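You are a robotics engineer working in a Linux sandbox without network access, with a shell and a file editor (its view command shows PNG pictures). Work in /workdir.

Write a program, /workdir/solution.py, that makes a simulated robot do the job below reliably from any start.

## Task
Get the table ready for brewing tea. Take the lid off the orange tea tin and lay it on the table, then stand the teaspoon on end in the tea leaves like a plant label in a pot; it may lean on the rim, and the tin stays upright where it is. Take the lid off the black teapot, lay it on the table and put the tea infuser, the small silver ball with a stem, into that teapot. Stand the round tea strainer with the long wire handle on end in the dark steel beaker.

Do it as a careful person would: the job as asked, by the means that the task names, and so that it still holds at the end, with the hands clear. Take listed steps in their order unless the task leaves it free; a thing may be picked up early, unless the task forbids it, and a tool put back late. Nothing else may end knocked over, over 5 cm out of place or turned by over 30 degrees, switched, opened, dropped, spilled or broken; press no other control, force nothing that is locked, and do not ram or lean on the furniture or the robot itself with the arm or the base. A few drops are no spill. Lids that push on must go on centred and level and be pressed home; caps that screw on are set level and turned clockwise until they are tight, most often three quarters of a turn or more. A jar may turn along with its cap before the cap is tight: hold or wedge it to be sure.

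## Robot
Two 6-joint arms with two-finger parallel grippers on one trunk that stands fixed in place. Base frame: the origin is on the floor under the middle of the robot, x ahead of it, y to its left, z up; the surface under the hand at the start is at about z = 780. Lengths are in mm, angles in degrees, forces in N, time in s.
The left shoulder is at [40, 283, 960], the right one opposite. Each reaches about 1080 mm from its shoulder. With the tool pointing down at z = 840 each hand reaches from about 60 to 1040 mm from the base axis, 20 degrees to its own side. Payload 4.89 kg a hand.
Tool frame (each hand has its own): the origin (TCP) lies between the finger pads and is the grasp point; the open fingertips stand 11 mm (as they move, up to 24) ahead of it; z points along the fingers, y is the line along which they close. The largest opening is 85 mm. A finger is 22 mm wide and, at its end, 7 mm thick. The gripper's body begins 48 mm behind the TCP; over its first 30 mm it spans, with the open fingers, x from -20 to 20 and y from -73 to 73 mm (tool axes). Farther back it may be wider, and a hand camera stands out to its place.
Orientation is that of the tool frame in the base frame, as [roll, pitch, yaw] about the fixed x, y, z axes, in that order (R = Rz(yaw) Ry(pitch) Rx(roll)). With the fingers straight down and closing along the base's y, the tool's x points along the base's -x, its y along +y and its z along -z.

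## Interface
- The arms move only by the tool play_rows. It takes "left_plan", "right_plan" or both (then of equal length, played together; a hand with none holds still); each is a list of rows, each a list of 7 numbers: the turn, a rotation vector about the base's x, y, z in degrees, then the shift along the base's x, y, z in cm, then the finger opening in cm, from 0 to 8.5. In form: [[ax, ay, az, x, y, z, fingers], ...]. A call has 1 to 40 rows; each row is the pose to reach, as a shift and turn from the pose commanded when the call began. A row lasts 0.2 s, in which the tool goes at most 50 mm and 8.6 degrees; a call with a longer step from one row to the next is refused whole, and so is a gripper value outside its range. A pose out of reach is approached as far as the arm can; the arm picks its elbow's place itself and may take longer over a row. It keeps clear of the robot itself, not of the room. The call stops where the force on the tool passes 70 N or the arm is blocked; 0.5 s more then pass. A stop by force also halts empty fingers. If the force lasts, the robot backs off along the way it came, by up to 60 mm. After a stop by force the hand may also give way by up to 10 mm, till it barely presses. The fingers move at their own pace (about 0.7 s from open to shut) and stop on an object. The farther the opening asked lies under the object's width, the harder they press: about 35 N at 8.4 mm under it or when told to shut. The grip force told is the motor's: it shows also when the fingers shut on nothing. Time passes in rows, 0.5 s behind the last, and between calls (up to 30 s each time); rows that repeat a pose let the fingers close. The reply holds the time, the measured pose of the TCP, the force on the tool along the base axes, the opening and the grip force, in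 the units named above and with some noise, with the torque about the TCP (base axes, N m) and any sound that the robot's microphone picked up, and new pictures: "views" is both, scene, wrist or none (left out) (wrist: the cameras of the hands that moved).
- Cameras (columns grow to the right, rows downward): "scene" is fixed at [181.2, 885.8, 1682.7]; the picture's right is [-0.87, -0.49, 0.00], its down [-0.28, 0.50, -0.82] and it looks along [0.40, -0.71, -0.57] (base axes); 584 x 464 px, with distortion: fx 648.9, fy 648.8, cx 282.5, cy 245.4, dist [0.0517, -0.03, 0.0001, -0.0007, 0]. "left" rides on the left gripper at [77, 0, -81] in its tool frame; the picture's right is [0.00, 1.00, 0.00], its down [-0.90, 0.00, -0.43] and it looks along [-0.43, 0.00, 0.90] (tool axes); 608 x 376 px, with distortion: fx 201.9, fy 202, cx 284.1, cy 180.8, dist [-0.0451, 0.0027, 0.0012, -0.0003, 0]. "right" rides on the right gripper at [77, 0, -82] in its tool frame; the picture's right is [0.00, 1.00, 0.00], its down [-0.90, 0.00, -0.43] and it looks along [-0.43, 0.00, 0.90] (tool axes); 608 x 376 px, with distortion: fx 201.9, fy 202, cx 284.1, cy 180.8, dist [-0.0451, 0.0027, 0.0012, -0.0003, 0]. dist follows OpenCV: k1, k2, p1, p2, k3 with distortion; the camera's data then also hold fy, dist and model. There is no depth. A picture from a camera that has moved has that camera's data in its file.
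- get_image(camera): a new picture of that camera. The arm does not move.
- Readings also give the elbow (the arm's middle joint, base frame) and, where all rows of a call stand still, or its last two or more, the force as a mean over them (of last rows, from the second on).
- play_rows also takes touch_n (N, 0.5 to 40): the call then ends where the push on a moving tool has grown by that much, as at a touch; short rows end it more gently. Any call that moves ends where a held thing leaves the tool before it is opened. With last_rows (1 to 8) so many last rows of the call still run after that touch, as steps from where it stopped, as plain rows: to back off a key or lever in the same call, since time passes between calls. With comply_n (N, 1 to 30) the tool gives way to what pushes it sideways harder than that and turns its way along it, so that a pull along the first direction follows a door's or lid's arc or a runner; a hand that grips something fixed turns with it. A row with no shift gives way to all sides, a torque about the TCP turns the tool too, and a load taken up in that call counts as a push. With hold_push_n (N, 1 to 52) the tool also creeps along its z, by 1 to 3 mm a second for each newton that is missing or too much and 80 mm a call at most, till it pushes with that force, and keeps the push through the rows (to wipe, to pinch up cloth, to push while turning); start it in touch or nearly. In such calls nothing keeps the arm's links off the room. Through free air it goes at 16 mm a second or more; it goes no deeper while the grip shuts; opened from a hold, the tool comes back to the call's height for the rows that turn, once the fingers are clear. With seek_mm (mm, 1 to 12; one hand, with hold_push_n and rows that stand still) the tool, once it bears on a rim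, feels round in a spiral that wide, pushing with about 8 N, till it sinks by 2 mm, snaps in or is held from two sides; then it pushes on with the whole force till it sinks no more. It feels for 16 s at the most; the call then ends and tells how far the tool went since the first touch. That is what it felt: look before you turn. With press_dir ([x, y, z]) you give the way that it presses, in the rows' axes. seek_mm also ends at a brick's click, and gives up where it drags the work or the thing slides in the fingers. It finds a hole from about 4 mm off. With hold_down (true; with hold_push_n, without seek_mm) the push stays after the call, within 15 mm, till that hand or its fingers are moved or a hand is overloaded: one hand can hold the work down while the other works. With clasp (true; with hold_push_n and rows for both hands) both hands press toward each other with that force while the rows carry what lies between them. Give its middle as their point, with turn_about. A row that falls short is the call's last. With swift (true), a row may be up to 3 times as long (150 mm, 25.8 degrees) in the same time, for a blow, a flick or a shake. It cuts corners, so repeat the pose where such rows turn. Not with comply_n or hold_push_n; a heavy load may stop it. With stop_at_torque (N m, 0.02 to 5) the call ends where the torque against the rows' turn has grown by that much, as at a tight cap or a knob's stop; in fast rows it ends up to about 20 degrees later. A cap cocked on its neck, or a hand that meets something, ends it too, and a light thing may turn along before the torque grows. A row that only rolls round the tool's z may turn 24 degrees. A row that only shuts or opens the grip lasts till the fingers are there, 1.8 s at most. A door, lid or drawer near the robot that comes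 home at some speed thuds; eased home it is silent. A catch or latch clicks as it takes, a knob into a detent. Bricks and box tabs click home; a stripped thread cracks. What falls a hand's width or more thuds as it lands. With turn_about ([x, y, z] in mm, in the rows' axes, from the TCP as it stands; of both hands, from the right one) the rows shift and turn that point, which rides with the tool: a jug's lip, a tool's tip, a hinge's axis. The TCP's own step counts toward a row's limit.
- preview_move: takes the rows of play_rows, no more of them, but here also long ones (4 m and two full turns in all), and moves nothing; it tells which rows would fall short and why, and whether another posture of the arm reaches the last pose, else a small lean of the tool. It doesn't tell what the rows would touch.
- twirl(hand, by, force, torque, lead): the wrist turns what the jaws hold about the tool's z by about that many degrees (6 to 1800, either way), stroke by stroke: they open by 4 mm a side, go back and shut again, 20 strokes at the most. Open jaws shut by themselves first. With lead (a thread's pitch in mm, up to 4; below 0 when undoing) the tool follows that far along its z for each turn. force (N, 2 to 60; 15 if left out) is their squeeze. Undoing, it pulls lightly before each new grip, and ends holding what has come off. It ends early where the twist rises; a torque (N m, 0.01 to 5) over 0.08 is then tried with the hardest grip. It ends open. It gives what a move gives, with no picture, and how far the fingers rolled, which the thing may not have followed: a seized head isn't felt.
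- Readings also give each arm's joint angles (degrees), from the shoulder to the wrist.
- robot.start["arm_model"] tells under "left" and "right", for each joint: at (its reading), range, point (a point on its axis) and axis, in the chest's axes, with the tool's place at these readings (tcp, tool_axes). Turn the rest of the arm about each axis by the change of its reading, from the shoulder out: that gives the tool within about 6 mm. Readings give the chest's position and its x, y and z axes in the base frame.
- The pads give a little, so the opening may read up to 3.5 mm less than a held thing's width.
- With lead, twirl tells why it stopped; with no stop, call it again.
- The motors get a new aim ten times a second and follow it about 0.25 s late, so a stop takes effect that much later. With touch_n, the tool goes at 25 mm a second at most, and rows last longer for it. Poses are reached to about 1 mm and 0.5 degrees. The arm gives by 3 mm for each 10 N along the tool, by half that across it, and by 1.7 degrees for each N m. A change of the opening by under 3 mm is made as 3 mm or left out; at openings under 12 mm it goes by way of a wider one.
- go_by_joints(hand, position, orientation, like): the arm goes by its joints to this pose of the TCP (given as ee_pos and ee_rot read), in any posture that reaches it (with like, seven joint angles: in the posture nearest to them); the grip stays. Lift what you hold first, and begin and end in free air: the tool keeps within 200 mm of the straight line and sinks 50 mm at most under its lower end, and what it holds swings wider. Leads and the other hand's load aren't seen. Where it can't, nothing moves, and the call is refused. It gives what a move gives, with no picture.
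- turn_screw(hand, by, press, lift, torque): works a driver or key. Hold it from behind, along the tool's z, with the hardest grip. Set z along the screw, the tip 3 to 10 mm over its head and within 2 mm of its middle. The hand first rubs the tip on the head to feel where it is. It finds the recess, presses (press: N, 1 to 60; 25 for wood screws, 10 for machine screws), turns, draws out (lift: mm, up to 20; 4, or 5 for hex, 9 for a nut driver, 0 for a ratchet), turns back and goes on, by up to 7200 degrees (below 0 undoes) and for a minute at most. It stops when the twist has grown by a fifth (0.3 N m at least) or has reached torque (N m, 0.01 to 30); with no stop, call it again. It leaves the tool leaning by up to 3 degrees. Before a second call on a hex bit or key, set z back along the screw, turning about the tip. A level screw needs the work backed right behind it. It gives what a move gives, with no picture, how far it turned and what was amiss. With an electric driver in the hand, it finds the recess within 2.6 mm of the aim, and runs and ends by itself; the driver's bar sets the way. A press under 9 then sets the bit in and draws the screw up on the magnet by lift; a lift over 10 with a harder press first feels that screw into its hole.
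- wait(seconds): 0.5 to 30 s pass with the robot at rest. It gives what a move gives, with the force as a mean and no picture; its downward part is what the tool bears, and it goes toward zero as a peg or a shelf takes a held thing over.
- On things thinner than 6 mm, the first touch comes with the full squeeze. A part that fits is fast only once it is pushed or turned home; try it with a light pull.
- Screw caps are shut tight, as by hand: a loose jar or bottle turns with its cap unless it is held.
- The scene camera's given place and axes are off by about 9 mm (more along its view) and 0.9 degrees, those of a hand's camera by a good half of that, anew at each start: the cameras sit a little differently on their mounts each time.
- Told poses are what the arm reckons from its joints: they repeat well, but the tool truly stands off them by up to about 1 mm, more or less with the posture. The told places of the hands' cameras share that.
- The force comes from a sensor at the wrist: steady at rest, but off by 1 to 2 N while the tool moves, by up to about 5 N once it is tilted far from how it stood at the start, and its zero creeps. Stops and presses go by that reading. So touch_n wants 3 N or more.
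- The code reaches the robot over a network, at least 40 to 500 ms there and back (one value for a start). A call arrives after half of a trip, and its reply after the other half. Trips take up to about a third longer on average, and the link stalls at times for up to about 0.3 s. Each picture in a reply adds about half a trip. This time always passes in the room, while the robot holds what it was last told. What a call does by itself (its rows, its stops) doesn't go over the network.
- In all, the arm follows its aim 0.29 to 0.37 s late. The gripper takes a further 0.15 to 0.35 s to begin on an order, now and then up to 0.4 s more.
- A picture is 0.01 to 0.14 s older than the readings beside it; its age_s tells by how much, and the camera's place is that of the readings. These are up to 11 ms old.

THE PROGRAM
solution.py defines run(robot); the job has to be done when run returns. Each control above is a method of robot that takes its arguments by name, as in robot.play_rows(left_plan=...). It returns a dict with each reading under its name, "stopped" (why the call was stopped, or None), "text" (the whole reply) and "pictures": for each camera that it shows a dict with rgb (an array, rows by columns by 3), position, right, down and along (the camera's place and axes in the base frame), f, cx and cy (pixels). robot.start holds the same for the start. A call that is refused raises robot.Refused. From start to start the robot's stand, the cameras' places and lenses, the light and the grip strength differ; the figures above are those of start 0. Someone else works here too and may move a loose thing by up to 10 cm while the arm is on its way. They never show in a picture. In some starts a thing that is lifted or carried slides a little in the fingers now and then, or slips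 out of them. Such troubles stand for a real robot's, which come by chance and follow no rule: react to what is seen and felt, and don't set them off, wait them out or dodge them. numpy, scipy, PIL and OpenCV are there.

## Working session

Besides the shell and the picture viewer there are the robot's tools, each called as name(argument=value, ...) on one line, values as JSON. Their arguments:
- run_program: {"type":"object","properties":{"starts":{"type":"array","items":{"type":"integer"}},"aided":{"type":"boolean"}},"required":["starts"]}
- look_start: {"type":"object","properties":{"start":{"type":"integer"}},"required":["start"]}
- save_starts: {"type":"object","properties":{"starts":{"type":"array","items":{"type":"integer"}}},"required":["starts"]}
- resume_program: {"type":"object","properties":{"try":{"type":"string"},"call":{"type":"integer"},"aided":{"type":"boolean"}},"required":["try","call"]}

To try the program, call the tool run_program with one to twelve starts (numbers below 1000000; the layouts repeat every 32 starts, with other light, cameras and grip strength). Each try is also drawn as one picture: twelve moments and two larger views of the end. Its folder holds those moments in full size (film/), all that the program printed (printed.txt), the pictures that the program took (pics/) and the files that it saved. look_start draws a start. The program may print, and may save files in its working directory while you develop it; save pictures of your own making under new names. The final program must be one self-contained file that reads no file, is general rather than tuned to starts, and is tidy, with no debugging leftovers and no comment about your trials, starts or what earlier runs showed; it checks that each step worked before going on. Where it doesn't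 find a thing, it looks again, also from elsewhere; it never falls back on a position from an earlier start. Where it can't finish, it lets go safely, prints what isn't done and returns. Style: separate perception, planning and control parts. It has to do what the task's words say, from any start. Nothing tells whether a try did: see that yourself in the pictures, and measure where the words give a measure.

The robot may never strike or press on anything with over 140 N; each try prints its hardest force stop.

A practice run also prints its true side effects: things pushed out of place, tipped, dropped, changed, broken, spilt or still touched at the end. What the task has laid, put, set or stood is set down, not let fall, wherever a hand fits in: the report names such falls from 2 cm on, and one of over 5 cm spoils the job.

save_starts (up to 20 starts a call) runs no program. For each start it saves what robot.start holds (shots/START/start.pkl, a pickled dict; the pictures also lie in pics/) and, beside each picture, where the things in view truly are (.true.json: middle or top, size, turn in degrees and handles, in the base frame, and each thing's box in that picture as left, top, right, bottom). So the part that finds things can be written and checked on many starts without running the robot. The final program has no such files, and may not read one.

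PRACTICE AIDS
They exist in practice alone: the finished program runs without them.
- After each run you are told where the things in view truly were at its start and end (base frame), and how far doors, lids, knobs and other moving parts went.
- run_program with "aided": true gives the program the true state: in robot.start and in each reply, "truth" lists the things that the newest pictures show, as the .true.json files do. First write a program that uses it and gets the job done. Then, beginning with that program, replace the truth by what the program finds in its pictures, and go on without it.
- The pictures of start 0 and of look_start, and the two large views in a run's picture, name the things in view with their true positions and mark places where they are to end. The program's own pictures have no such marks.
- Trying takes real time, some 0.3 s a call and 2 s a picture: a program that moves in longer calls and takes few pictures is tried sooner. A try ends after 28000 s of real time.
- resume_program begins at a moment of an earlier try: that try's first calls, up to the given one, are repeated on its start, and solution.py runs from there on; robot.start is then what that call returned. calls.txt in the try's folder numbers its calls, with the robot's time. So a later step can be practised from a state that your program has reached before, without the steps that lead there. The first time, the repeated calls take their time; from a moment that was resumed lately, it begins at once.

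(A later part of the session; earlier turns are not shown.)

```bash
cd /workdir/dev && cat src/40_planning.py src/50_control.py
```

```text
# =============================================================================
# Planning
# =============================================================================

ROW_STEP, ROW_TURN = 40.0, 7.5      # the longest row that is planned
AMPLE, LEAST = 25.0, 6.0            # clearances: all that is wanted, the least accepted


class Arm:
    """Kinematics of one arm, in its posture with the elbow up."""

    UPPER, FORE, ASIDE, WRIST, HAND = 425.0, 392.0, 134.0, 100.0, 242.0

    def __init__(self, name, start):
        model = start["arm_model"][name]
        self.side = 1 if name == "right" else -1
        self.base = np.array(start["chest position"]) + model["point"][0]
        self.limits = np.delete(np.array(model["range"]), 2, axis=0)
        self.limits[2, 0] = 8.0      # keep off the stretched elbow
        self.limits[4, 0] = 20.0     # and off the straight wrist

    def _plane(self, swing):
        along = level(self.side * swing)
        return along, np.cross(UP, along)

    def joints(self, pose):
        """The six joint angles for a tool pose, or None if it is out of reach."""
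        x, z = pose.R[:, 0], pose.R[:, 2]
        wrist = pose.p - self.HAND * z - self.base
        radius = np.hypot(wrist[0], wrist[1])
        if radius < 2 * self.ASIDE:
            return None
        swing = self.side * heading_of(wrist) - np.degrees(np.arcsin(self.ASIDE / radius))
        along, across = self._plane(swing)
        link = np.cross(z, across)
        link /= np.linalg.norm(link) + 1e-9
        r, _, h = np.array([along, across, UP]) @ (wrist - self.WRIST * link)
        cosine = (r * r + h * h - self.UPPER ** 2 - self.FORE ** 2) / (2 * self.UPPER * self.FORE)
        if abs(cosine) > 1:
            return None
        elbow = np.arccos(cosine)
        shoulder = np.arctan2(r, h) - np.arctan2(self.FORE * np.sin(elbow),
                                                 self.UPPER + self.FORE * cosine)
        pitch = shoulder + elbow - np.arctan2(link @ along, link[2]) + np.pi / 2
        bend = np.arctan2(z @ np.cross(across, link), self.side * z @ across)
        roll = self.side * np.arctan2(np.cross(-link, x) @ z, -link @ x)
        q = np.r_[swing, np.degrees([shoulder, elbow, pitch, bend, roll])]
        q[3] = (q[3] + 76) % 360 - 76
        inside = (q > self.limits[:, 0] + 1) & (q < self.limits[:, 1] - 1)
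        return q if inside.all() else None

    def body(self, q):
        """The tool pose at these joint angles, and balls (x, y, z, r) that cover the arm."""
        along, across = self._plane(q[0])
        inward = self.side * across

        def leaning(angle):
            return np.sin(np.radians(angle)) * along + np.cos(np.radians(angle)) * UP

        elbow = self.base + self.UPPER * leaning(q[1])
        first = elbow + self.FORE * leaning(q[1] + q[2]) + self.ASIDE * inward
        link = leaning(q[1] + q[2] - q[3] + 90)
        wrist = first + self.WRIST * link
        bend, roll = np.radians(q[4]), np.radians(self.side * q[5])
        z = np.cos(bend) * inward + np.sin(bend) * np.cross(across, link)
        x = -np.cos(roll) * link - np.sin(roll) * np.cross(z, link)
        tubes = ((self.base + 138 * inward, elbow + 138 * inward, 56, 9),
                 (elbow + 150 * inward, elbow + 20 * inward, 60, 4),
                 (elbow + 7 * inward, first - 127 * inward, 44, 11),
                 (first - 147 * inward, first + 5 * inward, 43, 6),
                 (first - 15 * link, wrist, 43, 5),
                 (wrist - 20 * z, wrist + 100 * z, 43, 5))
        balls = np.vstack([np.column_stack([np.linspace(a, b, n), np.full(n, r)])
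                           for a, b, r, n in tubes])
        return Pose(wrist + self.HAND * z, np.column_stack([x, np.cross(z, x), z])), balls


def gripper_balls(opening):
    """Balls that cover the gripper and its camera in the tool frame; the last four are the fingers."""
    half, tip = opening / 2, fingertip(opening)
    balls = [(0, 0, -120, 42), (0, 0, -90, 38), (0, -18, -66, 22), (0, 18, -66, 22),
             (83, 0, -95, 21), (55, 0, -108, 12)]
    for side in (-1, 1):
        balls += [(0, side * (half + 17), tip - 54, 19), (0, side * (45 + half / 4), -62, 19),
                  (0, side * 52, -84, 18)]
    balls += [(0, side * (half + 5), tip - back, 11) for side in (-1, 1) for back in (11, 28)]
    return np.array(balls, float)


def moved_balls(pose, balls):
    return np.column_stack([pose.at(balls[:, :3]), balls[:, 3]])


def gap_between(balls, others):
    apart = np.linalg.norm(balls[:, None, :3] - others[None, :, :3], axis=2)
    return (apart - balls[:, None, 3] - others[None, :, 3]).min()


def gap_to_posts(balls, posts):
    """The gap between balls and upright cylinders (x, y, top, r) that stand on the table."""
    if not len(posts):
        return np.inf
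    beside = np.linalg.norm(balls[:, None, :2] - posts[None, :, :2], axis=2) - posts[None, :, 3]
    above = balls[:, None, 2] - posts[None, :, 2]
    apart = np.where((beside > 0) & (above > 0), np.hypot(beside, above), np.maximum(beside, above))
    return (apart - balls[:, None, 3]).min()


def straight(start, goal, step=ROW_STEP, turn_step=ROW_TURN, about=None):
    """Poses a row apart on the straight way; it is the way of the point about (tool frame)."""
    about = np.zeros(3) if about is None else about
    way, spin = goal.at(about) - start.at(about), turn_vector(goal.R @ start.R.T)
    rows = max(1, int(np.ceil(max(np.linalg.norm(goal.p - start.p) / step,
                                  np.linalg.norm(spin) / turn_step))))
    poses = []
    for part in np.arange(1, rows + 1) / rows:
        R = Rotation.from_rotvec(part * spin, degrees=True).as_matrix() @ start.R
        poses.append(Pose(start.at(about) + part * way - R @ about, R))
    return poses


class Planner:
    """Judges poses and finds paths among the things whose places are known."""

    def __init__(self, start, places, hands):
        self.arms = {name: Arm(name, start) for name in HANDS}
        self.places, self.hands = places, hands

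    def posts(self, without=()):
        found = [SHAPES[thing].posts(pose) for thing, pose in self.places.items()
                 if thing not in without]
        return np.vstack(found) if found else np.zeros((0, 4))

    def balls(self, name, pose, opening):
        """Balls over a whole arm at a tool pose, or None if that is out of reach."""
        q = self.arms[name].joints(pose)
        if q is None:
            return None
        return np.vstack([self.arms[name].body(q)[1], moved_balls(pose, gripper_balls(opening))])

    def present_balls(self, name):
        hand = self.hands[name]
        return np.vstack([self.arms[name].body(hand.joints)[1],
                          moved_balls(hand.pose, gripper_balls(hand.opening))])

    def room(self, name, poses, opening, without=(), load=None, other=None):
        """The least clearance over some tool poses; minus infinity if one is out of reach.

        without: things that may be touched; load: balls of a held thing in the
        tool frame; other: balls of the other arm.
        """
        posts, least = self.posts(without), np.inf
        for pose in poses:
            balls = self.balls(name, pose, opening)
            if balls is None:
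                return -np.inf
            least = min(least, (balls[:-4, 2] - balls[:-4, 3]).min() - TABLE)
            if load is not None:
                balls = np.vstack([balls, moved_balls(pose, load)])
            least = min(least, gap_to_posts(balls, posts))
            if other is not None:
                least = min(least, gap_between(balls, other) - 12)
        return least

    @staticmethod
    def best(options, what):
        """The choice of the option (room, cost, choice) with most room for its cost."""
        options = [option for option in options if option[0] >= LEAST]
        if not options:
            raise Trouble(f"there is no room to {what}")
        return max(options, key=lambda option: min(option[0], AMPLE) - option[1])[2]

    # ----- paths -----

    def _raised(self, name, pose, height):
        """The pose lifted to a height, and drawn in as far as the arm needs for that."""
        arm = self.arms[name]
        inward = unit((arm.base - pose.p) * (1, 1, 0))
        for drawn in range(0, 300, 20):
            lifted = pose.shifted(max(0, height - pose.p[2]) * UP + drawn * inward)
            if arm.joints(lifted) is not None:
                return lifted
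        return pose

    def _by_joints(self, name, a, b):
        """Poses a row apart on the way from joint angles a to b."""
        arm = self.arms[name]
        rows = 1
        while True:
            poses = [arm.body(q)[0] for q in np.linspace(a, b, rows + 1)]
            excess = max(max(np.linalg.norm(v.p - u.p) / ROW_STEP,
                             np.linalg.norm(turn_vector(v.R @ u.R.T)) / ROW_TURN)
                         for u, v in zip(poses, poses[1:]))
            if excess <= 1:
                return poses[1:]
            rows = max(rows + 1, int(rows * excess))

    def path(self, name, goal):
        """The lowest roomy path from where a hand is to a goal."""
        arm, hand = self.arms[name], self.hands[name]
        other = self.present_balls(other_hand(name))
        if arm.joints(goal) is None:
            raise Trouble(f"the {name} hand cannot reach its goal")

        def room(poses):
            least = self.room(name, poses, hand.opening, load=hand.load, other=other)
            if hand.load is not None:
                low = min((pose.at(hand.load[:, :3])[:, 2] - hand.load[:, 3]).min() for pose in poses)
                least = min(least, low - TABLE)
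            return least

        wanted = min(AMPLE, room([hand.pose]), room([goal])) - 2
        ways = [[]]
        for height in TABLE + np.array([120, 160, 200, 250, 300, 360, 420]):
            if height > min(hand.pose.p[2], goal.p[2]):
                ways.append([self._raised(name, pose, height) for pose in (hand.pose, goal)])
        ways.append([ways[-1][0], resting(name), ways[-1][1]] if ways[-1] else [resting(name)])
        options = []
        for way in ways:
            stops = [hand.joints] + [arm.joints(pose) for pose in way + [goal]]
            stops = [q for q in stops if q is not None]
            poses = [pose for a, b in zip(stops, stops[1:]) if np.abs(b - a).max() > 0.2
                     for pose in self._by_joints(name, a, b)] or [goal]
            options.append((room(poses), 0, poses))
            if options[-1][0] >= max(wanted, 0):
                return poses
        return self.best(options, f"move the {name} hand")

    # ----- places to work from -----

    def view(self, point, distance, names=HANDS, heading=0):
        """A hand and a pose from which its camera sees a point from about that far."""
        options = []
        for name in names:
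            for slope in (90, 75, 60):
                for swing in (0, -30, 30):
                    R = aimed(heading + swing, slope)
                    for further in (0, 40):
                        pose = Pose(point - R @ (CAMERA_AT + (distance + further) * CAMERA_AIM), R)
                        cost = ((90 - slope) + abs(swing) + further) / 10
                        cost += np.linalg.norm(point - self.arms[name].base) / 40
                        options.append((self.room(name, [pose], 85), cost, (name, pose)))
        return self.best(options, "look from")

    def tin_grips(self, tin):
        """Hands and poses for holding the tin's body and for pulling its lid off."""
        holds, pulls = [], []
        for name in HANDS:
            for heading in tin.yaw + np.arange(4) * 90:
                for slope, height in ((35, 55), (42, 55), (42, 50), (30, 58)):
                    grip = Pose(tin.p + height * UP - 18 * level(heading), aimed(heading, slope))
                    room = self.room(name, [grip, grip.backed(35), grip.backed(70)], 85,
                                     without=("tin", "tin lid"))
                    if room >= LEAST:
                        holds.append((room, abs(slope - 35) / 3, name, grip,
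                                      self.balls(name, grip, 74)))
                for slope in (90, 80, 70, 60, 50, 100, 110, 120, 130):
                    R = aimed(heading, slope)
                    grip = Pose(tin.p + TIN_LID_GRIP * UP - (fingertip(85) - 3) * R[:, 2], R)
                    room = self.room(name, [grip, grip.shifted(55 * UP)], 85,
                                     without=("tin", "tin lid"))
                    if room >= LEAST:
                        pulls.append((room, abs(slope - 90) / 3, name, grip,
                                      self.balls(name, grip, 85)))
        options = [(min(hold[0], pull[0], gap_between(hold[4], pull[4]) - 12), hold[1] + pull[1],
                    (hold[2], hold[3], pull[2], pull[3]))
                   for hold in holds for pull in pulls if hold[2] != pull[2]]
        return self.best(options, "hold the tin with both hands")

    def grip(self, thing, grips, opening, without=(), then=None):
        """The best hand and grip out of grips, a list of (cost, tool pose in the thing's frame).

        then(name, grip) is the room that the hand has where it takes the thing.
        """
        place, options = self.places[thing], []
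        for name in HANDS:
            far = np.linalg.norm(place.p - self.arms[name].base) / 40
            for cost, grip in grips:
                pose = place @ grip
                room = self.room(name, [pose, pose.shifted(50 * UP)], opening,
                                 without=(thing, *without))
                if room >= LEAST and then is not None:
                    room = min(room, then(name, grip))
                options.append((room, cost + far, (name, grip)))
        return self.best(options, f"take the {thing}")

    def laying(self, name, thing, held, radius, is_bare):
        """The tool pose that lays a held thing on the nearest free spot of the table."""
        hand, posts = self.hands[name], self.posts()
        now = hand.pose @ held
        near, far = posts[:, :2].min(axis=0) - (0, 130), posts[:, :2].max(axis=0) + 130
        steps = np.arange(-400, 401, 20)
        spots = now.p[:2] + np.stack(np.meshgrid(steps, steps), -1).reshape(-1, 2)
        spots = spots[((spots > near + radius) & (spots < far)).all(axis=1)]
        free = (np.linalg.norm(spots[:, None] - posts[None, :, :2], axis=2) - posts[:, 3]).min(axis=1)
        spots, free = spots[free > radius + 35], free[free > radius + 35]
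        costs = np.linalg.norm(spots - now.p[:2], axis=1) - 3 * np.minimum(free - radius, 70)
        other, options = self.present_balls(other_hand(name)), []
        for spot in spots[np.argsort(costs)]:
            pose = standing(*spot, now.yaw) @ held.inverse()
            room = self.room(name, [pose, pose.shifted(40 * UP), pose.shifted(110 * UP)], 85,
                             other=other)
            if room >= LEAST and is_bare(spot, radius + 15):
                options.append((room, len(options) / 4, pose))
                if room >= AMPLE:
                    break
        return self.best(options, f"lay the {thing} down")

    def standing_in(self, name, vessel, foot, axis, foot_place, opening, lean=0.0):
        """Options (room, cost, pose) for standing a held thing on end in a vessel.

        foot and axis: the thing's lower end and the way toward it, in the tool
        frame; foot_place(heading): where the foot goes with the tool on that heading.
        """
        options = []
        down = Rotation.align_vectors([vec(0, 0, -1), vec(1, 0, 0)], [axis, vec(-1, 0, 0)],
                                      weights=[np.inf, 1])[0].as_matrix()
        outward = heading_of(self.places[vessel].p - self.arms[name].base)
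        for swing in range(-90, 91, 15):
            R = turn(UP, outward + swing) @ down
            pose = Pose(foot_place(outward + swing) - R @ foot, R)
            leant = pose.turned(turn(level(outward + swing + 90), -lean), pose.at(foot))
            room = self.room(name, [pose.shifted(135 * UP), pose.shifted(60 * UP), pose, leant,
                                    leant.backed(60)], opening, without=(vessel,))
            options.append((room, abs(swing) / 15, pose))
        return options


def other_hand(name):
    return HANDS[1 - HANDS.index(name)]


def resting(name):
    """Where a hand waits, clear of the work."""
    return Pose(vec(470, 400 if name == "left" else -400, TABLE + 340), aimed(0, 90))


# =============================================================================
# Control
# =============================================================================

class Hand:
    """Plays rows on one arm and keeps its readings."""

    def __init__(self, robot, name):
        self.robot, self.name = robot, name
        self._read(robot.start)
        self.aim = self.pose                 # the pose last commanded
        self.asked = min(self.opening, 85.0)  # the opening last commanded
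        self.load = None                     # balls over the held thing, in the tool frame

    def _read(self, reply):
        name = self.name
        self.pose = Pose(np.array(reply[f"{name}_ee_pos"], float),
                         Rotation.from_euler("xyz", reply[f"{name}_ee_rot"], degrees=True).as_matrix())
        self.joints = np.delete(np.array(reply[f"{name}_joint angles"], float), 2)
        self.opening = float(reply[f"{name}_width"])
        self.force = np.array(reply[f"{name}_ft_force"], float)
        self.torque = np.array(reply[f"{name}_torque"], float)

    def _call(self, poses, **options):
        rows = [[*map(float, turn_vector(pose.R @ self.aim.R.T)),
                 *map(float, (pose.p - self.aim.p) / 10), self.asked / 10] for pose in poses]
        reply = self.robot.play_rows(**{f"{self.name}_plan": rows}, views="none", **options)
        self._read(reply)
        self.aim = self.pose if reply["stopped"] else poses[-1]
        return reply["stopped"]

    def play(self, poses, **options):
        """Goes through poses a row apart; returns why it stopped, or None."""
        for first in range(0, len(poses), 22):
            stopped = self._call(poses[first:first + 22], **options)
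            if stopped:
                return stopped
        if np.linalg.norm(self.pose.p - self.aim.p) > 12:
            self.aim = self.pose
            return "it fell short"
        return None

    def follow(self, poses):
        """Goes through free air."""
        stopped = self.play(straight(self.aim, poses[0]) + poses[1:])
        if stopped:
            raise Trouble(f"the {self.name} hand stopped on its way: {stopped}")

    def move(self, goal, step=20.0):
        self.follow(straight(self.aim, goal, step))

    def feel(self, goal, step=4.0, force=4.0, about=None):
        """Goes slowly to a goal; returns whether something stopped it before."""
        return bool(self.play(straight(self.aim, goal, step, 2.0, about), touch_n=force))

    def fingers(self, opening):
        """Opens or shuts the fingers; returns the opening that they come to."""
        self.asked = float(opening)
        self._call([self.aim] * 3)
        return self.opening

    def picture(self):
        reply = self.robot.get_image(camera=self.name)
        return reply["pictures"][self.name]
```

```bash
cd /workdir/dev && cat stub_20.py stub_60.py; cat lib.py data.py
```

```text
import pickle
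CAMERA_AT, CAMERA_AIM = vec(77, 0, -81), unit(vec(-0.26, 0, 0.96))
TIN_LID_GRIP = 105.0
class Shape:
    def __init__(s, balls): s.balls = np.array(balls, float)
    def posts(s, pose):
        b = moved_balls(pose, s.balls); b[:, 2] += s.tops; return b
def shape(rows):
    rows=np.array(rows,float); s=Shape(rows[:,:4]); s.tops=rows[:,4]; return s
SHAPES = {
 "tin": shape([(a,b,100,18,13) for a in (-20,0,20) for b in (-20,0,20)]),
 "tin lid": shape([(a,b,9,14,9) for a in (-28,0,28) for b in (-28,0,28)]),
 "spoon": shape([(x,0,6,8,6) for x in range(-62,25,14)]+[(38,0,7,15,7),(55,0,7,15,7)]),
 "strainer": shape([(x,0,4+(x+88)*.25,9,3) for x in range(-84,20,15)]+[(51,0,26,34,20),(85,0,45,9,3)]),
 "beaker": shape([(0,0,66,39,39)]),
 "teapot": shape([(0,0,50,63,57),(75,0,50,18,18),(102,0,92,15,15),(-80,0,75,14,20),(-100,0,70,14,20)]),
 "teapot lid": shape([(a,b,12,20,10) for a,b in ((20,0),(-20,0),(0,20),(0,-20),(14,14),(-14,14),(14,-14),(-14,-14))]+[(0,0,27,9,9)]),
 "infuser": shape([(0,0,21,23,22),(0,0,60,8,8),(0,0,80,8,8),(0,0,101,9,9)]),
}
TRUE={"tin":"tea tin","tin lid":"lid","spoon":"teaspoon","strainer":"tea strainer","beaker":"steel beaker","teapot":"dark teapot","teapot lid":"teapot lid","infuser":"tea infuser"}
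class Sight:
    def __init__(s, robot, hands):
        s.robot, s.hands, s.places, s.n, s.truth = robot, hands, {}, 0, {}
        s.take(robot.start); s.held=set()
    def take(s, reply):
        for k,n in TRUE.items():
            for t in reply['truth']:
                if t['name']==n and 'centre' in t: s.truth[k]=t
    def pose(s,k):
        t=s.truth[k]; c=t['centre']; yaw=t['yaw']
        if k=='teapot': yaw+=180; c=np.array(c)-3*level(yaw)
        if k in('tin','tin lid'): yaw=(yaw+45)%90-45
        return standing(c[0],c[1],yaw,max(0,t['foot_top_z'][0]-780))
    def snap(s,name,tag):
        r=s.robot.get_image(camera=name); s.take(r); h=s.hands[name]
        p=dict(r['pictures'][name]); p.update(tag=tag,hand=name,truth=dict(s.truth),seen=[t['name'] for t in r['truth']],
            tool={n:(x.pose.p,x.pose.R,x.opening,x.joints) for n,x in s.hands.items()},holding=(h.thing if h.load is not None else None))
        p['png']=cv2.imencode('.png',p.pop('rgb'))[1].tobytes()
        pickle.dump(p,open(f'd{s.n:03d}.pkl','wb')); s.n+=1
        if h.load is not None:
            k=h.thing; t=s.truth[k]; print(f"   {tag}: {k} in hand", h.pose.inverse().at(t['centre']).round(), 'yaw',t['yaw'],'tilt',t['tilt'],'w',h.opening, 'tcp',h.pose.p.round())
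    def locate(s,name,k,tag):
        s.snap(name,tag); new=s.pose(k); d=np.linalg.norm(new.p-s.places[k].p) if k in s.places else 0
        if d>2: print('   MOVED',k,tag,round(d),s.truth[k], 'tcp',s.hands[name].pose.p.round())
        s.places[k]=new; return d

class Job:
    def __init__(s, robot):
        s.robot=robot
        s.hands={n:Hand(robot,n) for n in HANDS}
        s.sight=Sight(robot,s.hands); s.places=s.sight.places
        s.plan=Planner(robot.start,s.places,s.hands)
    def go(s,name,goal):
        s.hands[name].follow(s.plan.path(name,goal))
    def use(s,name):
        o=other_hand(name)
        if np.linalg.norm(s.hands[o].pose.p-resting(o).p)>20: s.go(o,resting(o))
        return s.hands[name]
    def survey(s):
        for name in ('right','left'):
            side=1 if name=='left' else -1
            s.use(name)
            for k,(x,y,z,hd,sl) in enumerate(((540,200,1080,0,90),(760,180,1030,0,85),(680,200,1040,-90*side,90),(640,200,1030,0,60))):
                s.go(name,Pose(vec(x,side*y,z),aimed(hd,sl))); s.sight.snap(name,f'survey{k}')
        for k in TRUE:
            if k in s.sight.truth: s.places[k]=s.sight.pose(k)
        print(sorted(s.places))
    def inspect(s,k,h=0,name=None):
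        name,pose=s.plan.view(s.places[k].p+h*UP,190,*([[name]] if name else []))
        s.use(name); s.go(name,pose); s.sight.locate(name,k,'inspect '+k)
    def hold(s,hand,k):
        held=hand.pose.inverse()@s.places.pop(k)
        hand.load=moved_balls(held,SHAPES[k].balls); hand.thing=k; return held
    def lay(s,hand,k,held,radius,opening):
        pose=s.plan.laying(hand.name,k,held,radius,lambda *a:True)
        s.go(hand.name,pose.shifted(35*UP)); s.sight.snap(hand.name,'over spot '+k)
        t=hand.feel(pose.shifted(-8*UP)); print('  set',k,t,(hand.pose.p-pose.p).round(1))
        hand.fingers(opening); hand.load=None
        hand.move(hand.aim.shifted(60*UP)); s.sight.locate(hand.name,k,'laid '+k); print('  laid',s.sight.truth[k])
    def open_tin(s):
        s.inspect('tin lid',18); s.places['tin']=s.sight.pose('tin')
        hn,hg,pn,pg=s.plan.tin_grips(s.places['tin']); H,P=s.hands[hn],s.hands[pn]
        print('tin grips',hn,hg.R[:,2].round(2),pn,pg.R[:,2].round(2),pg.R[:,0].round(2))
        s.go(pn,pg.shifted(55*UP)); s.sight.locate(pn,'tin lid','hover lid')
        s.go(hn,hg.backed(75)); s.sight.locate(hn,'tin','before hold')
        print('  hold stop',H.feel(hg,5,5)); s.sight.locate(pn,'tin lid','held tin')
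        print('  hold',H.fingers(0))
        P.move(pg.shifted(24*UP)); s.sight.locate(pn,'tin lid','near lid')
        print('  lid stop',P.feel(pg,3,4),(P.pose.p-pg.p).round(1)); s.sight.locate(pn,'tin lid','at lid')
        print('  lid',P.fingers(0))
        held=s.hold(P,'tin lid')
        P.move(P.aim.shifted(12*UP),2); P.move(P.aim.shifted(38*UP),10); s.sight.snap(pn,'lifted tin lid')
        s.lay(P,'tin lid',held,50,85)
        H.fingers(85); H.move(hg.backed(75),10)
    def take(s,k,grips,opening,without=(),then=None,touch=False,lift=50):
        for attempt in range(4):
            name,grip=s.plan.grip(k,grips,opening,without,then); hand=s.use(name)
            pose=s.places[k]@grip
            hand.asked=opening
            s.go(name,pose.shifted(50*UP))
            if s.sight.locate(name,k,'hover '+k)>2: continue
            t=hand.feel(pose.shifted(-3*UP*touch),4,3 if touch else 4); print('  down',k,name,grip.R[:,2].round(2),t,(hand.pose.p-pose.p).round(1))
            if touch: hand.move(hand.aim.shifted(1.2*UP))
            if s.sight.locate(name,k,'at '+k)>2: hand.move(hand.aim.shifted(50*UP)); continue
            print('  grip',k,hand.fingers(0),hand.force)
            held=s.hold(hand,k)
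            hand.move(hand.aim.shifted(lift*UP),10); s.sight.snap(name,'lifted '+k)
            return hand,held
    def plant_spoon(s):
        s.inspect('tin',113); s.inspect('spoon',5)
        grips=[]
        for tilt in (35,30,25,20):
            R=aimed(180,90+tilt); low=fingertip(12)*R[:,2]-11*R[:,0]
            grips.append(((35-tilt)/2,Pose(vec(-40,0,0)-low,R)))
        def options(name,held):
            foot=held.at((70,0,7)); axis=unit(foot-held.at((-70,0,3)))
            return s.plan.standing_in(name,'tin',foot,axis,lambda h:s.places['tin'].p+4*UP+8*level(h),25)
        hand,held=s.take('spoon',grips,28,then=lambda n,g:max(o[0] for o in options(n,g.inverse())),touch=True)
        pose=s.plan.best(options(hand.name,held),'plant'); print('  plant',pose.R[:,2].round(2),pose.p.round())
        s.go(hand.name,pose.shifted(135*UP)); s.sight.locate(hand.name,'tin','over tin')
        hand.feel(pose.shifted(90*UP),5,4); s.sight.snap(hand.name,'in tin')
        print('  plant stop',hand.feel(pose.shifted(-3*UP),4,3),(hand.pose.p-pose.p).round(1)); s.sight.snap(hand.name,'planted')
        hand.fingers(28); hand.load=None; hand.move(hand.aim.backed(60),10); s.sight.snap(hand.name,'released spoon'); print('  spoon',s.sight.truth['spoon'])
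        s.places['spoon']=Pose(s.places['tin'].p+75*UP,turn((0,1,0),90))
        s.inspect('tin',113)
    def knob_grips(s,height,opening):
        return [(abs(h)/30+(90-sl)/3,Pose(height*UP-(fingertip(opening)-5)*aimed(h,sl)[:,2],aimed(h,sl))) for h in range(-90,91,30) for sl in (90,75)]
    def open_teapot(s):
        s.inspect('teapot lid',25); s.places['teapot lid']=standing(*s.places['teapot lid'].p[:2],0,98)
        orig=s.sight.pose
        s.sight.pose=lambda k:(Pose(orig(k).p,np.eye(3)) if k in('teapot lid','infuser') else orig(k))
        hand,held=s.take('teapot lid',s.knob_grips(28,17),45,without=('teapot',),lift=40)
        s.lay(hand,'teapot lid',held,39,45)
    def put_infuser(s):
        s.inspect('teapot',107); s.inspect('infuser',50)
        hand,held=s.take('infuser',s.knob_grips(97,15),45)
        pose=standing(*s.places['teapot'].p[:2],(hand.pose@held).yaw,7)@held.inverse()
        s.go(hand.name,pose.shifted(125*UP)); s.sight.locate(hand.name,'teapot','over teapot')
        print('  infuser stop',hand.feel(pose.shifted(-6*UP),4,3),(hand.pose.p-pose.p).round(1)); s.sight.snap(hand.name,'infuser in')
        hand.fingers(26); hand.load=None; hand.move(hand.aim.shifted(60*UP),10); s.sight.snap(hand.name,'released infuser'); print('  infuser',s.sight.truth['infuser'])
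    def stand_strainer(s):
        s.inspect('beaker',105); s.inspect('strainer',30)
        grips=[]
        for tilt in (30,25,20,35):
            R=aimed(0,90+tilt); grips.append((abs(30-tilt)/2,Pose(vec(51,0,37)-2*R[:,2],R)))
        lean=12
        def options(name,held):
            foot=held.at((-92,0,2)); axis=unit(foot-held.at((51,0,37)))
            return s.plan.standing_in(name,'beaker',foot,axis,lambda h:s.places['beaker'].p+4*UP-10*level(h),85,lean)
        hand,held=s.take('strainer',grips,85,then=lambda n,g:max(o[0] for o in options(n,g.inverse())))
        pose=s.plan.best(options(hand.name,held),'stand'); print('  stand',pose.R[:,2].round(2),pose.p.round())
        s.go(hand.name,pose.shifted(135*UP)); s.sight.locate(hand.name,'beaker','over beaker')
        print('  stand stop',hand.feel(pose.shifted(-5*UP),4,3),(hand.pose.p-pose.p).round(1)); s.sight.snap(hand.name,'strainer in')
        foot=held.at((-92,0,2)); up=hand.aim.shifted(0.7*UP)
        leant=up.turned(turn(level(heading_of(up.R[:,2])+90),-lean),up.at(foot))
        print('  lean stop',hand.feel(leant,4,3,foot)); s.sight.snap(hand.name,'strainer leant')
        hand.fingers(85); hand.load=None; hand.move(hand.aim.backed(60),10); s.sight.snap(hand.name,'released strainer'); print('  strainer',s.sight.truth['strainer'])
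        hand.move(hand.aim.backed(60),20); s.robot.wait(seconds=10); s.sight.snap(hand.name,'stood strainer'); print('  strainer',s.sight.truth['strainer'])

def run(robot):
    j=Job(robot)
    j.survey()
    for step in (j.open_tin,j.plant_spoon,j.open_teapot,j.put_infuser,j.stand_strainer):
        try: step()
        except Trouble as e:
            print('TROUBLE',step.__name__,e)
            for n,h in j.hands.items():
                print(n,h.pose.p,h.opening); j.sight.snap(n,'trouble'); 
            robot.wait(seconds=2); j.sight.take(robot.get_image(camera='scene'))
            for k,t in j.sight.truth.items(): print('   ',t)
            return
from data import *; from common import *; import time,os
for f in sorted(glob.glob('src/[123]*.py')): exec(open(f).read())
np.set_printoptions(suppress=True,precision=2,linewidth=200)
CAL=pickle.load(open('cal.pkl','rb'))
def mk(p,run=None):
    tp,tR,op,_=p['tool'][p['hand']]; v=View(p,Pose(tp,tR),op)
    run=run or p['file'].split('/')[-2]
    if (run,p['hand']) in CAL: v.mount(CAL[run,p['hand']])
    return v
def tpose(p,k):
    t=p['truth'][k]; c=np.array(t['centre']); yaw=t['yaw']
    if k=='teapot': yaw+=180; c=c-3*level(yaw)
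    return standing(c[0],c[1],yaw,{'tin lid':98,'teapot lid':98}.get(k,0) if t['foot_top_z'][0]>850 else 0)
def vrect(v,T,o,u,w,ur,vr,s=4,g=0.6,grid=10):
    c=dict(position=v.camera.p,right=v.camera.R[:,0],down=v.camera.R[:,1],along=v.camera.R[:,2],f=v.lens[0,0],fy=v.lens[1,1],cx=v.lens[0,2],cy=v.lens[1,2],dist=v.distortion,rgb=(v.rgb*255).astype(np.uint8))
    return rect(c,T.at(o),T.R@np.array(u,float),T.R@np.array(w,float),ur,vr,s,g,grid)
def tag(P,t,h=None,n=0): return [p for p in P if p['tag']==t and (h is None or p['hand']==h)][n]
import pickle,glob,numpy as np,cv2
def runpics(run):
    out=[]
    for f in sorted(glob.glob(f'/workdir/runs/{run}/d[0-9]*.pkl')):
        d=pickle.load(open(f,'rb')); d['rgb']=cv2.imdecode(np.frombuffer(d.pop('png'),np.uint8),1); d['file']=f
        for k in ('position','right','down','along','dist'): d[k]=np.array(d[k],float)
        out.append(d)
    return out
RUNS=['010_start3']+[f'011_start{s}' for s in (1,2,4,5,8,11,19,22)]
def label(im,t):
    im=im.copy(); cv2.putText(im,t,(4,14),0,0.45,(255,255,0),1); return im
```

View /workdir/start0/pics/000_scene.png

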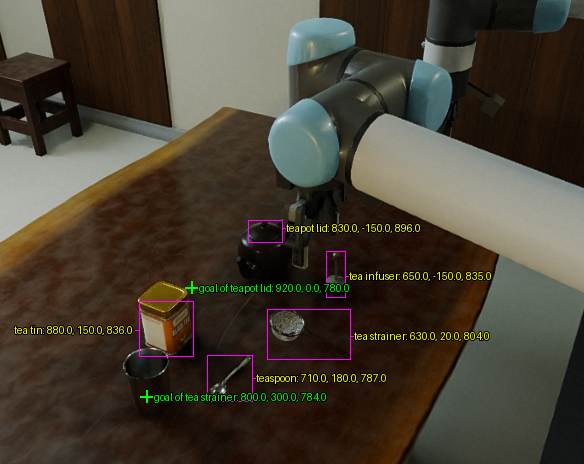

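```bash
cd /workdir/dev && cat stub_drop.py common.py mont.py t_local.py t_global.py mkcal.py; ls ../runs ../shots | head -80; cat ../shots/0/pics/*scene.true.json | head -60
```

```text
import builtins, random
LOG=open('log.txt','w')
def print(*a): builtins.print(*a,file=LOG,flush=True)
class Fell(Exception): pass
class DropJob(Job):
    def inspect(s,k,h=0,name=None): s.places[k]=s.sight.pose(k) if k not in('teapot lid','infuser') else Pose(s.sight.pose(k).p,np.eye(3))
    def go(s,name,goal):
        hand=s.hands[name]; path=s.plan.path(name,goal)
        if hand.load is None: return hand.follow(path)
        n=s.rng.randint(1,len(path)); k=hand.thing
        try:
            hand.follow(path[:n]); hand.fingers(min(85,hand.opening+14))
        except Trouble as e: print('NATURAL',e)
        hand.load=None
        print('DROP',k,n,len(path),hand.pose.p.round(),hand.pose.R[:,2].round(2))
        s.robot.wait(seconds=2); hand.asked=85
        p=hand.pose.p; at=vec(min(p[0],840),p[1],max(p[2]+40,1010))
        s.go(name,Pose(at,aimed(0,90))); s.sight.snap(name,'fallen '+k); t=s.sight.truth[k]; print('   ',t)
        c=np.array(t['centre'])
        if c[2]>770:
            for hd in (0,50):
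                try:
                    n2,pose=s.plan.view(c,180,[name],hd); s.go(name,pose); s.sight.snap(name,'near fallen '+k)
                except Trouble as e: print(e)
            print('   ',s.sight.truth[k])
            s.places[k]=standing(c[0],c[1],t['yaw'])
        raise Fell()
def run(robot):
    j=DropJob(robot); j.rng=random.Random(float(robot.start['left_ee_pos'][0]))
    for name in HANDS:
        p=dict(robot.start['pictures'][name]); p.update(tag='start',hand=name,truth=dict(j.sight.truth),seen=[],tool={n:(x.pose.p,x.pose.R,x.opening,x.joints) for n,x in j.hands.items()},holding=None)
        p['png']=cv2.imencode('.png',p.pop('rgb'))[1].tobytes(); pickle.dump(p,open(f'd{j.sight.n:03d}.pkl','wb')); j.sight.n+=1
    j.survey()
    for step in (j.open_tin,j.plant_spoon,j.open_teapot,j.put_infuser,j.stand_strainer):
        try: step()
        except Fell:
            if step==j.open_tin:
                j.go('left',resting('left')); H=j.hands['right']; H.fingers(85); H.move(H.aim.backed(75),10)
        except Trouble as e:
            print('TROUBLE',step.__name__,e)
            for h in j.hands.values(): h.load=None
import pickle, json, numpy as np, cv2
def load(s):
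    d=pickle.load(open(f'/workdir/shots/{s}/start.pkl','rb'))
    t={}
    for c in ('scene','left','right'):
        for th in json.load(open(f'/workdir/shots/{s}/pics/000_{c}.true.json'))['things']:
            t.setdefault(th['name'],th)
    return d,t
def pic(path):
    c=json.load(open(path[:-4]+'.json')); c={k:(np.array(v) if isinstance(v,list) else v) for k,v in c.items()}
    c['rgb']=cv2.imread(path)[...,::-1].copy(); return c
def proj(c,P):
    d=np.asarray(P,float)-c['position']; z=d@c['along']; x=d@c['right']/z; y=d@c['down']/z
    k1,k2,p1,p2,k3=c['dist']; r2=x*x+y*y; g=1+k1*r2+k2*r2*r2+k3*r2**3
    return np.stack([c['f']*(x*g+2*p1*x*y+p2*(r2+2*x*x))+c['cx'],c['fy']*(y*g+p1*(r2+2*y*y)+2*p2*x*y)+c['cy']],-1)
def gam(im,g=0.6): return (255*(im/255.)**g).astype(np.uint8)
def rect(c,o,u,v,ur,vr,s=4,g=0.6,grid=10):
    """plane through o; picture right=u, up=v"""
    U,V=np.meshgrid(np.arange(ur[0],ur[1],1/s),np.arange(vr[1],vr[0],-1/s))
    P=np.array(o,float)+U[...,None]*np.array(u,float)+V[...,None]*np.array(v,float)
    m=proj(c,P).astype(np.float32); im=gam(cv2.remap(c['rgb'],m[...,0],m[...,1],cv2.INTER_CUBIC),g).copy()
    if grid:
      for a in range(int(np.ceil(ur[0]/grid))*grid,ur[1],grid):
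        x=int((a-ur[0])*s)
        if a%(2*grid)==0: cv2.putText(im,str(a),(x-8,12),0,0.38,(0,255,255),1)
        for b in range(int(np.ceil(vr[0]/grid))*grid,vr[1],grid):
            y=int((vr[1]-b)*s); cv2.circle(im,(x,y),1 if (a and b) else 2,(0,255,0),-1)
            if b%(2*grid)==0: cv2.putText(im,str(b),(0,y+4),0,0.38,(0,255,255),1)
    return im
def sheet(ims,cols,out='z.png'):
    H=max(i.shape[0] for i in ims);W=max(i.shape[1] for i in ims)
    ims=[np.pad(i,((0,H-i.shape[0]),(0,W-i.shape[1]),(0,0))) for i in ims]
    while len(ims)%cols: ims.append(ims[0]*0)
    cv2.imwrite(out,np.vstack([np.hstack(ims[i:i+cols]) for i in range(0,len(ims),cols)])[...,::-1])
import sys,cv2,numpy as np
# usage: mont.py out cols scale gamma files...
out,cols,sc,g=sys.argv[1],int(sys.argv[2]),float(sys.argv[3]),float(sys.argv[4])
ims=[]
for f in sys.argv[5:]:
    im=cv2.imread(f); im=(255*(im/255.)**g).astype(np.uint8)
    im=cv2.resize(im,None,fx=sc,fy=sc,interpolation=cv2.INTER_CUBIC if sc>1 else cv2.INTER_AREA)
    cv2.putText(im,f.split('/')[-1][:-4],(4,16),0,0.5,(0,255,255),1); ims.append(im)
H=max(i.shape[0] for i in ims);W=max(i.shape[1] for i in ims)
ims=[np.pad(i,((0,H-i.shape[0]),(0,W-i.shape[1]),(0,0))) for i in ims]
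while len(ims)%cols: ims.append(ims[0]*0)
cv2.imwrite(out,np.vstack([np.hstack(ims[i:i+cols]) for i in range(0,len(ims),cols)]))
from lib import *
import sys
CASES={'shut tin':('tin',['inspect tin lid','hover lid','before hold','held tin','near lid','at lid']),
 'tin':('tin',['inspect tin','over tin','in tin']),
 'tin lid':('tin lid',['laid tin lid']),
 'shut teapot':('teapot',['inspect teapot lid','hover teapot lid','at teapot lid']),
 'teapot':('teapot',['inspect teapot','over teapot','released infuser']),
 'teapot lid':('teapot lid',['laid teapot lid']),
 'beaker':('beaker',['inspect beaker','over beaker']),
 'infuser':('infuser',['inspect infuser','hover infuser','at infuser']),
 'strainer':('strainer',['inspect strainer','hover strainer','at strainer']),
 'spoon':('spoon',['inspect spoon','hover spoon','at spoon'])}
SYM={'shut tin':90,'tin':90,'tin lid':90,'teapot lid':0,'beaker':0,'infuser':0}
D={r:runpics(r) for r in RUNS}
rng=np.random.default_rng(0)
for name,(k,tags) in CASES.items():
  if len(sys.argv)>1 and name not in sys.argv[1:]: continue
  for tg in tags:
    E=[];t=time.time()
    for r in RUNS:
      for p in D[r]:
        if p['tag']!=tg: continue
        v=mk(p);T=tpose(p,k); sym=SYM.get(name,360)
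        F=T.shifted(vec(*rng.uniform(-60,60,2),0)); 
        M=search(LOOKS[name],[v],F,Pose(np.zeros(3),np.eye(3)),(120,120,0),(0,0,min(sym/2,40)))
        m=M[0]; e=T.inverse()@m.pose
        far=[x.fit for x in M if np.linalg.norm(x.pose.p-T.p)>12]
        E.append([*e.p[:2],(e.yaw+45)%90-45 if sym==90 else e.yaw,m.fit,max(far,default=0)])
    E=np.array(E); ok=np.abs(E[:,:2]).max(1)<8
    print(f"{name:12s}{tg:20s} n{len(E)} bad{(~ok).sum()} mean",E[ok,:3].mean(0),'sd',E[ok,:3].std(0),'fit',E[ok,3].min().round(2),E[ok,3].max().round(2),'false',E[:,4].max().round(2),'t',round((time.time()-t)/len(E),2),E[~ok] if (~ok).any() else '')
from lib import *
import sys
I=Pose(np.zeros(3),np.eye(3))
for r in RUNS[:int(sys.argv[1])]:
    P=[p for p in runpics(r) if p['tag'].startswith('survey')]; V=[mk(p) for p in P]
    for name,k,sym in (('shut tin','tin',45),('shut teapot','teapot',180),('beaker','beaker',0),('infuser','infuser',0),('strainer','strainer',180),('spoon','spoon',180)):
        t=time.time(); T=tpose(P[-1],k); L=LOOKS[name]
        def allowed(pl):
            q=pl+L.spots[:,2].mean()*UP
            s=sum(v.sample(evidence(v,L.colour,2.0),q[None])[0]*np.minimum(1,280/np.linalg.norm(q-v.camera.p,axis=1))[:,None]**2 for v in V)
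            return s[:,0]>0.25*(s[:,1]+0.12)
        G=table_grid((700,0),400,8).reshape(-1,3)
        M=search(L,V,standing(700,0),I,(400,560,0),(0,0,sym),allowed)
        e=T.inverse()@M[0].pose
        far=[(round(x.fit,2),x.pose.p[:2].round()) for x in M if np.linalg.norm(x.pose.p-T.p)>12][:1]
        print(r,f'{name:12s}',e.p[:2],round((e.yaw+45)%90-45 if sym==45 else e.yaw,1),round(M[0].fit,2),far,'t',round(time.time()-t,1),'frac',allowed(G).mean().round(2))
from lib import *
import sys
for r in sorted(os.path.basename(x) for x in glob.glob('/workdir/runs/'+sys.argv[1]+'*')):
    P=runpics(r)
    for h in HANDS:
        V=[View(p,Pose(*p['tool'][h][:2]),p['tool'][h][2]) for p in P if p['hand']==h and p['tag'].startswith(('survey','start'))]
        CAL[r,h],n=calibrate(V); print(r,h,CAL[r,h],n)
pickle.dump(CAL,open('cal.pkl','wb'))
../runs:
002_start1
004_start1
005_start1
006_start0
007_start0
008_start0
009_start3
010_start3
011_start1
011_start11
011_start19
011_start2
011_start22
011_start4
011_start5
011_start8
012_start10
012_start12
012_start13
012_start14
012_start15
012_start16
012_start17
012_start6
012_start7
012_start9

../shots:
0
1
10
11
12
13
14
15
16
17
18
19
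2
20
21
22
23
24
25
26
27
28
29
3
30
31
4
5
6
7
8
9
{"time_s": 0.0, "things": [{"name": "tea strainer", "centre": [630.0, 20.0, 804.0], "size": [184.0, 65.0, 47.0], "yaw": 0.0, "tilt": 0, "foot_top_z": [780.0, 827.0], "handles": [[590.0, 20.0, 794.0]], "box": [267, 309, 350, 359]}, {"name": "beaker", "top": [800.0, 300.0, 784.0], "size": [42.0, 42.0], "yaw": -90.0}, {"name": "tea tin", "centre": [880.0, 150.0, 836.0], "size": [74.0, 74.0, 113.0], "yaw": -90.0, "tilt": 0, "foot_top_z": [780.0, 893.0], "box": [139, 301, 193, 356]}, {"name": "teaspoon", "centre": [710.0, 180.0, 787.0], "size": [140.0, 29.0, 14.0], "yaw": 90.0, "tilt": 0, "foot_top_z": [780.0, 794.0], "handles": [[710.0, 161.0, 787.0]], "box": [207, 355, 252, 401]}, {"name": "teapot lid", "centre": [830.0, -150.0, 896.0], "size": [77.0, 77.0, 36.0], "yaw": -90.0, "tilt": 0, "foot_top_z": [878.0, 914.0], "handles": [[830.0, -150.0, 910.0]], "box": [248, 220, 282, 242]}, {"name": "slab table guest end", "top": [920.0, 0.0, 780.0], "size": [1700.0, 920.0], "yaw": -90.0}, {"name": "tea infuser", "centre": [650.0, -150.0, 835.0], "size": [42.0, 42.0, 110.0], "yaw": -90.0, "tilt": 0, "foot_top_z": [780.0, 890.0], "box": [326, 251, 345, 297]}]}
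```

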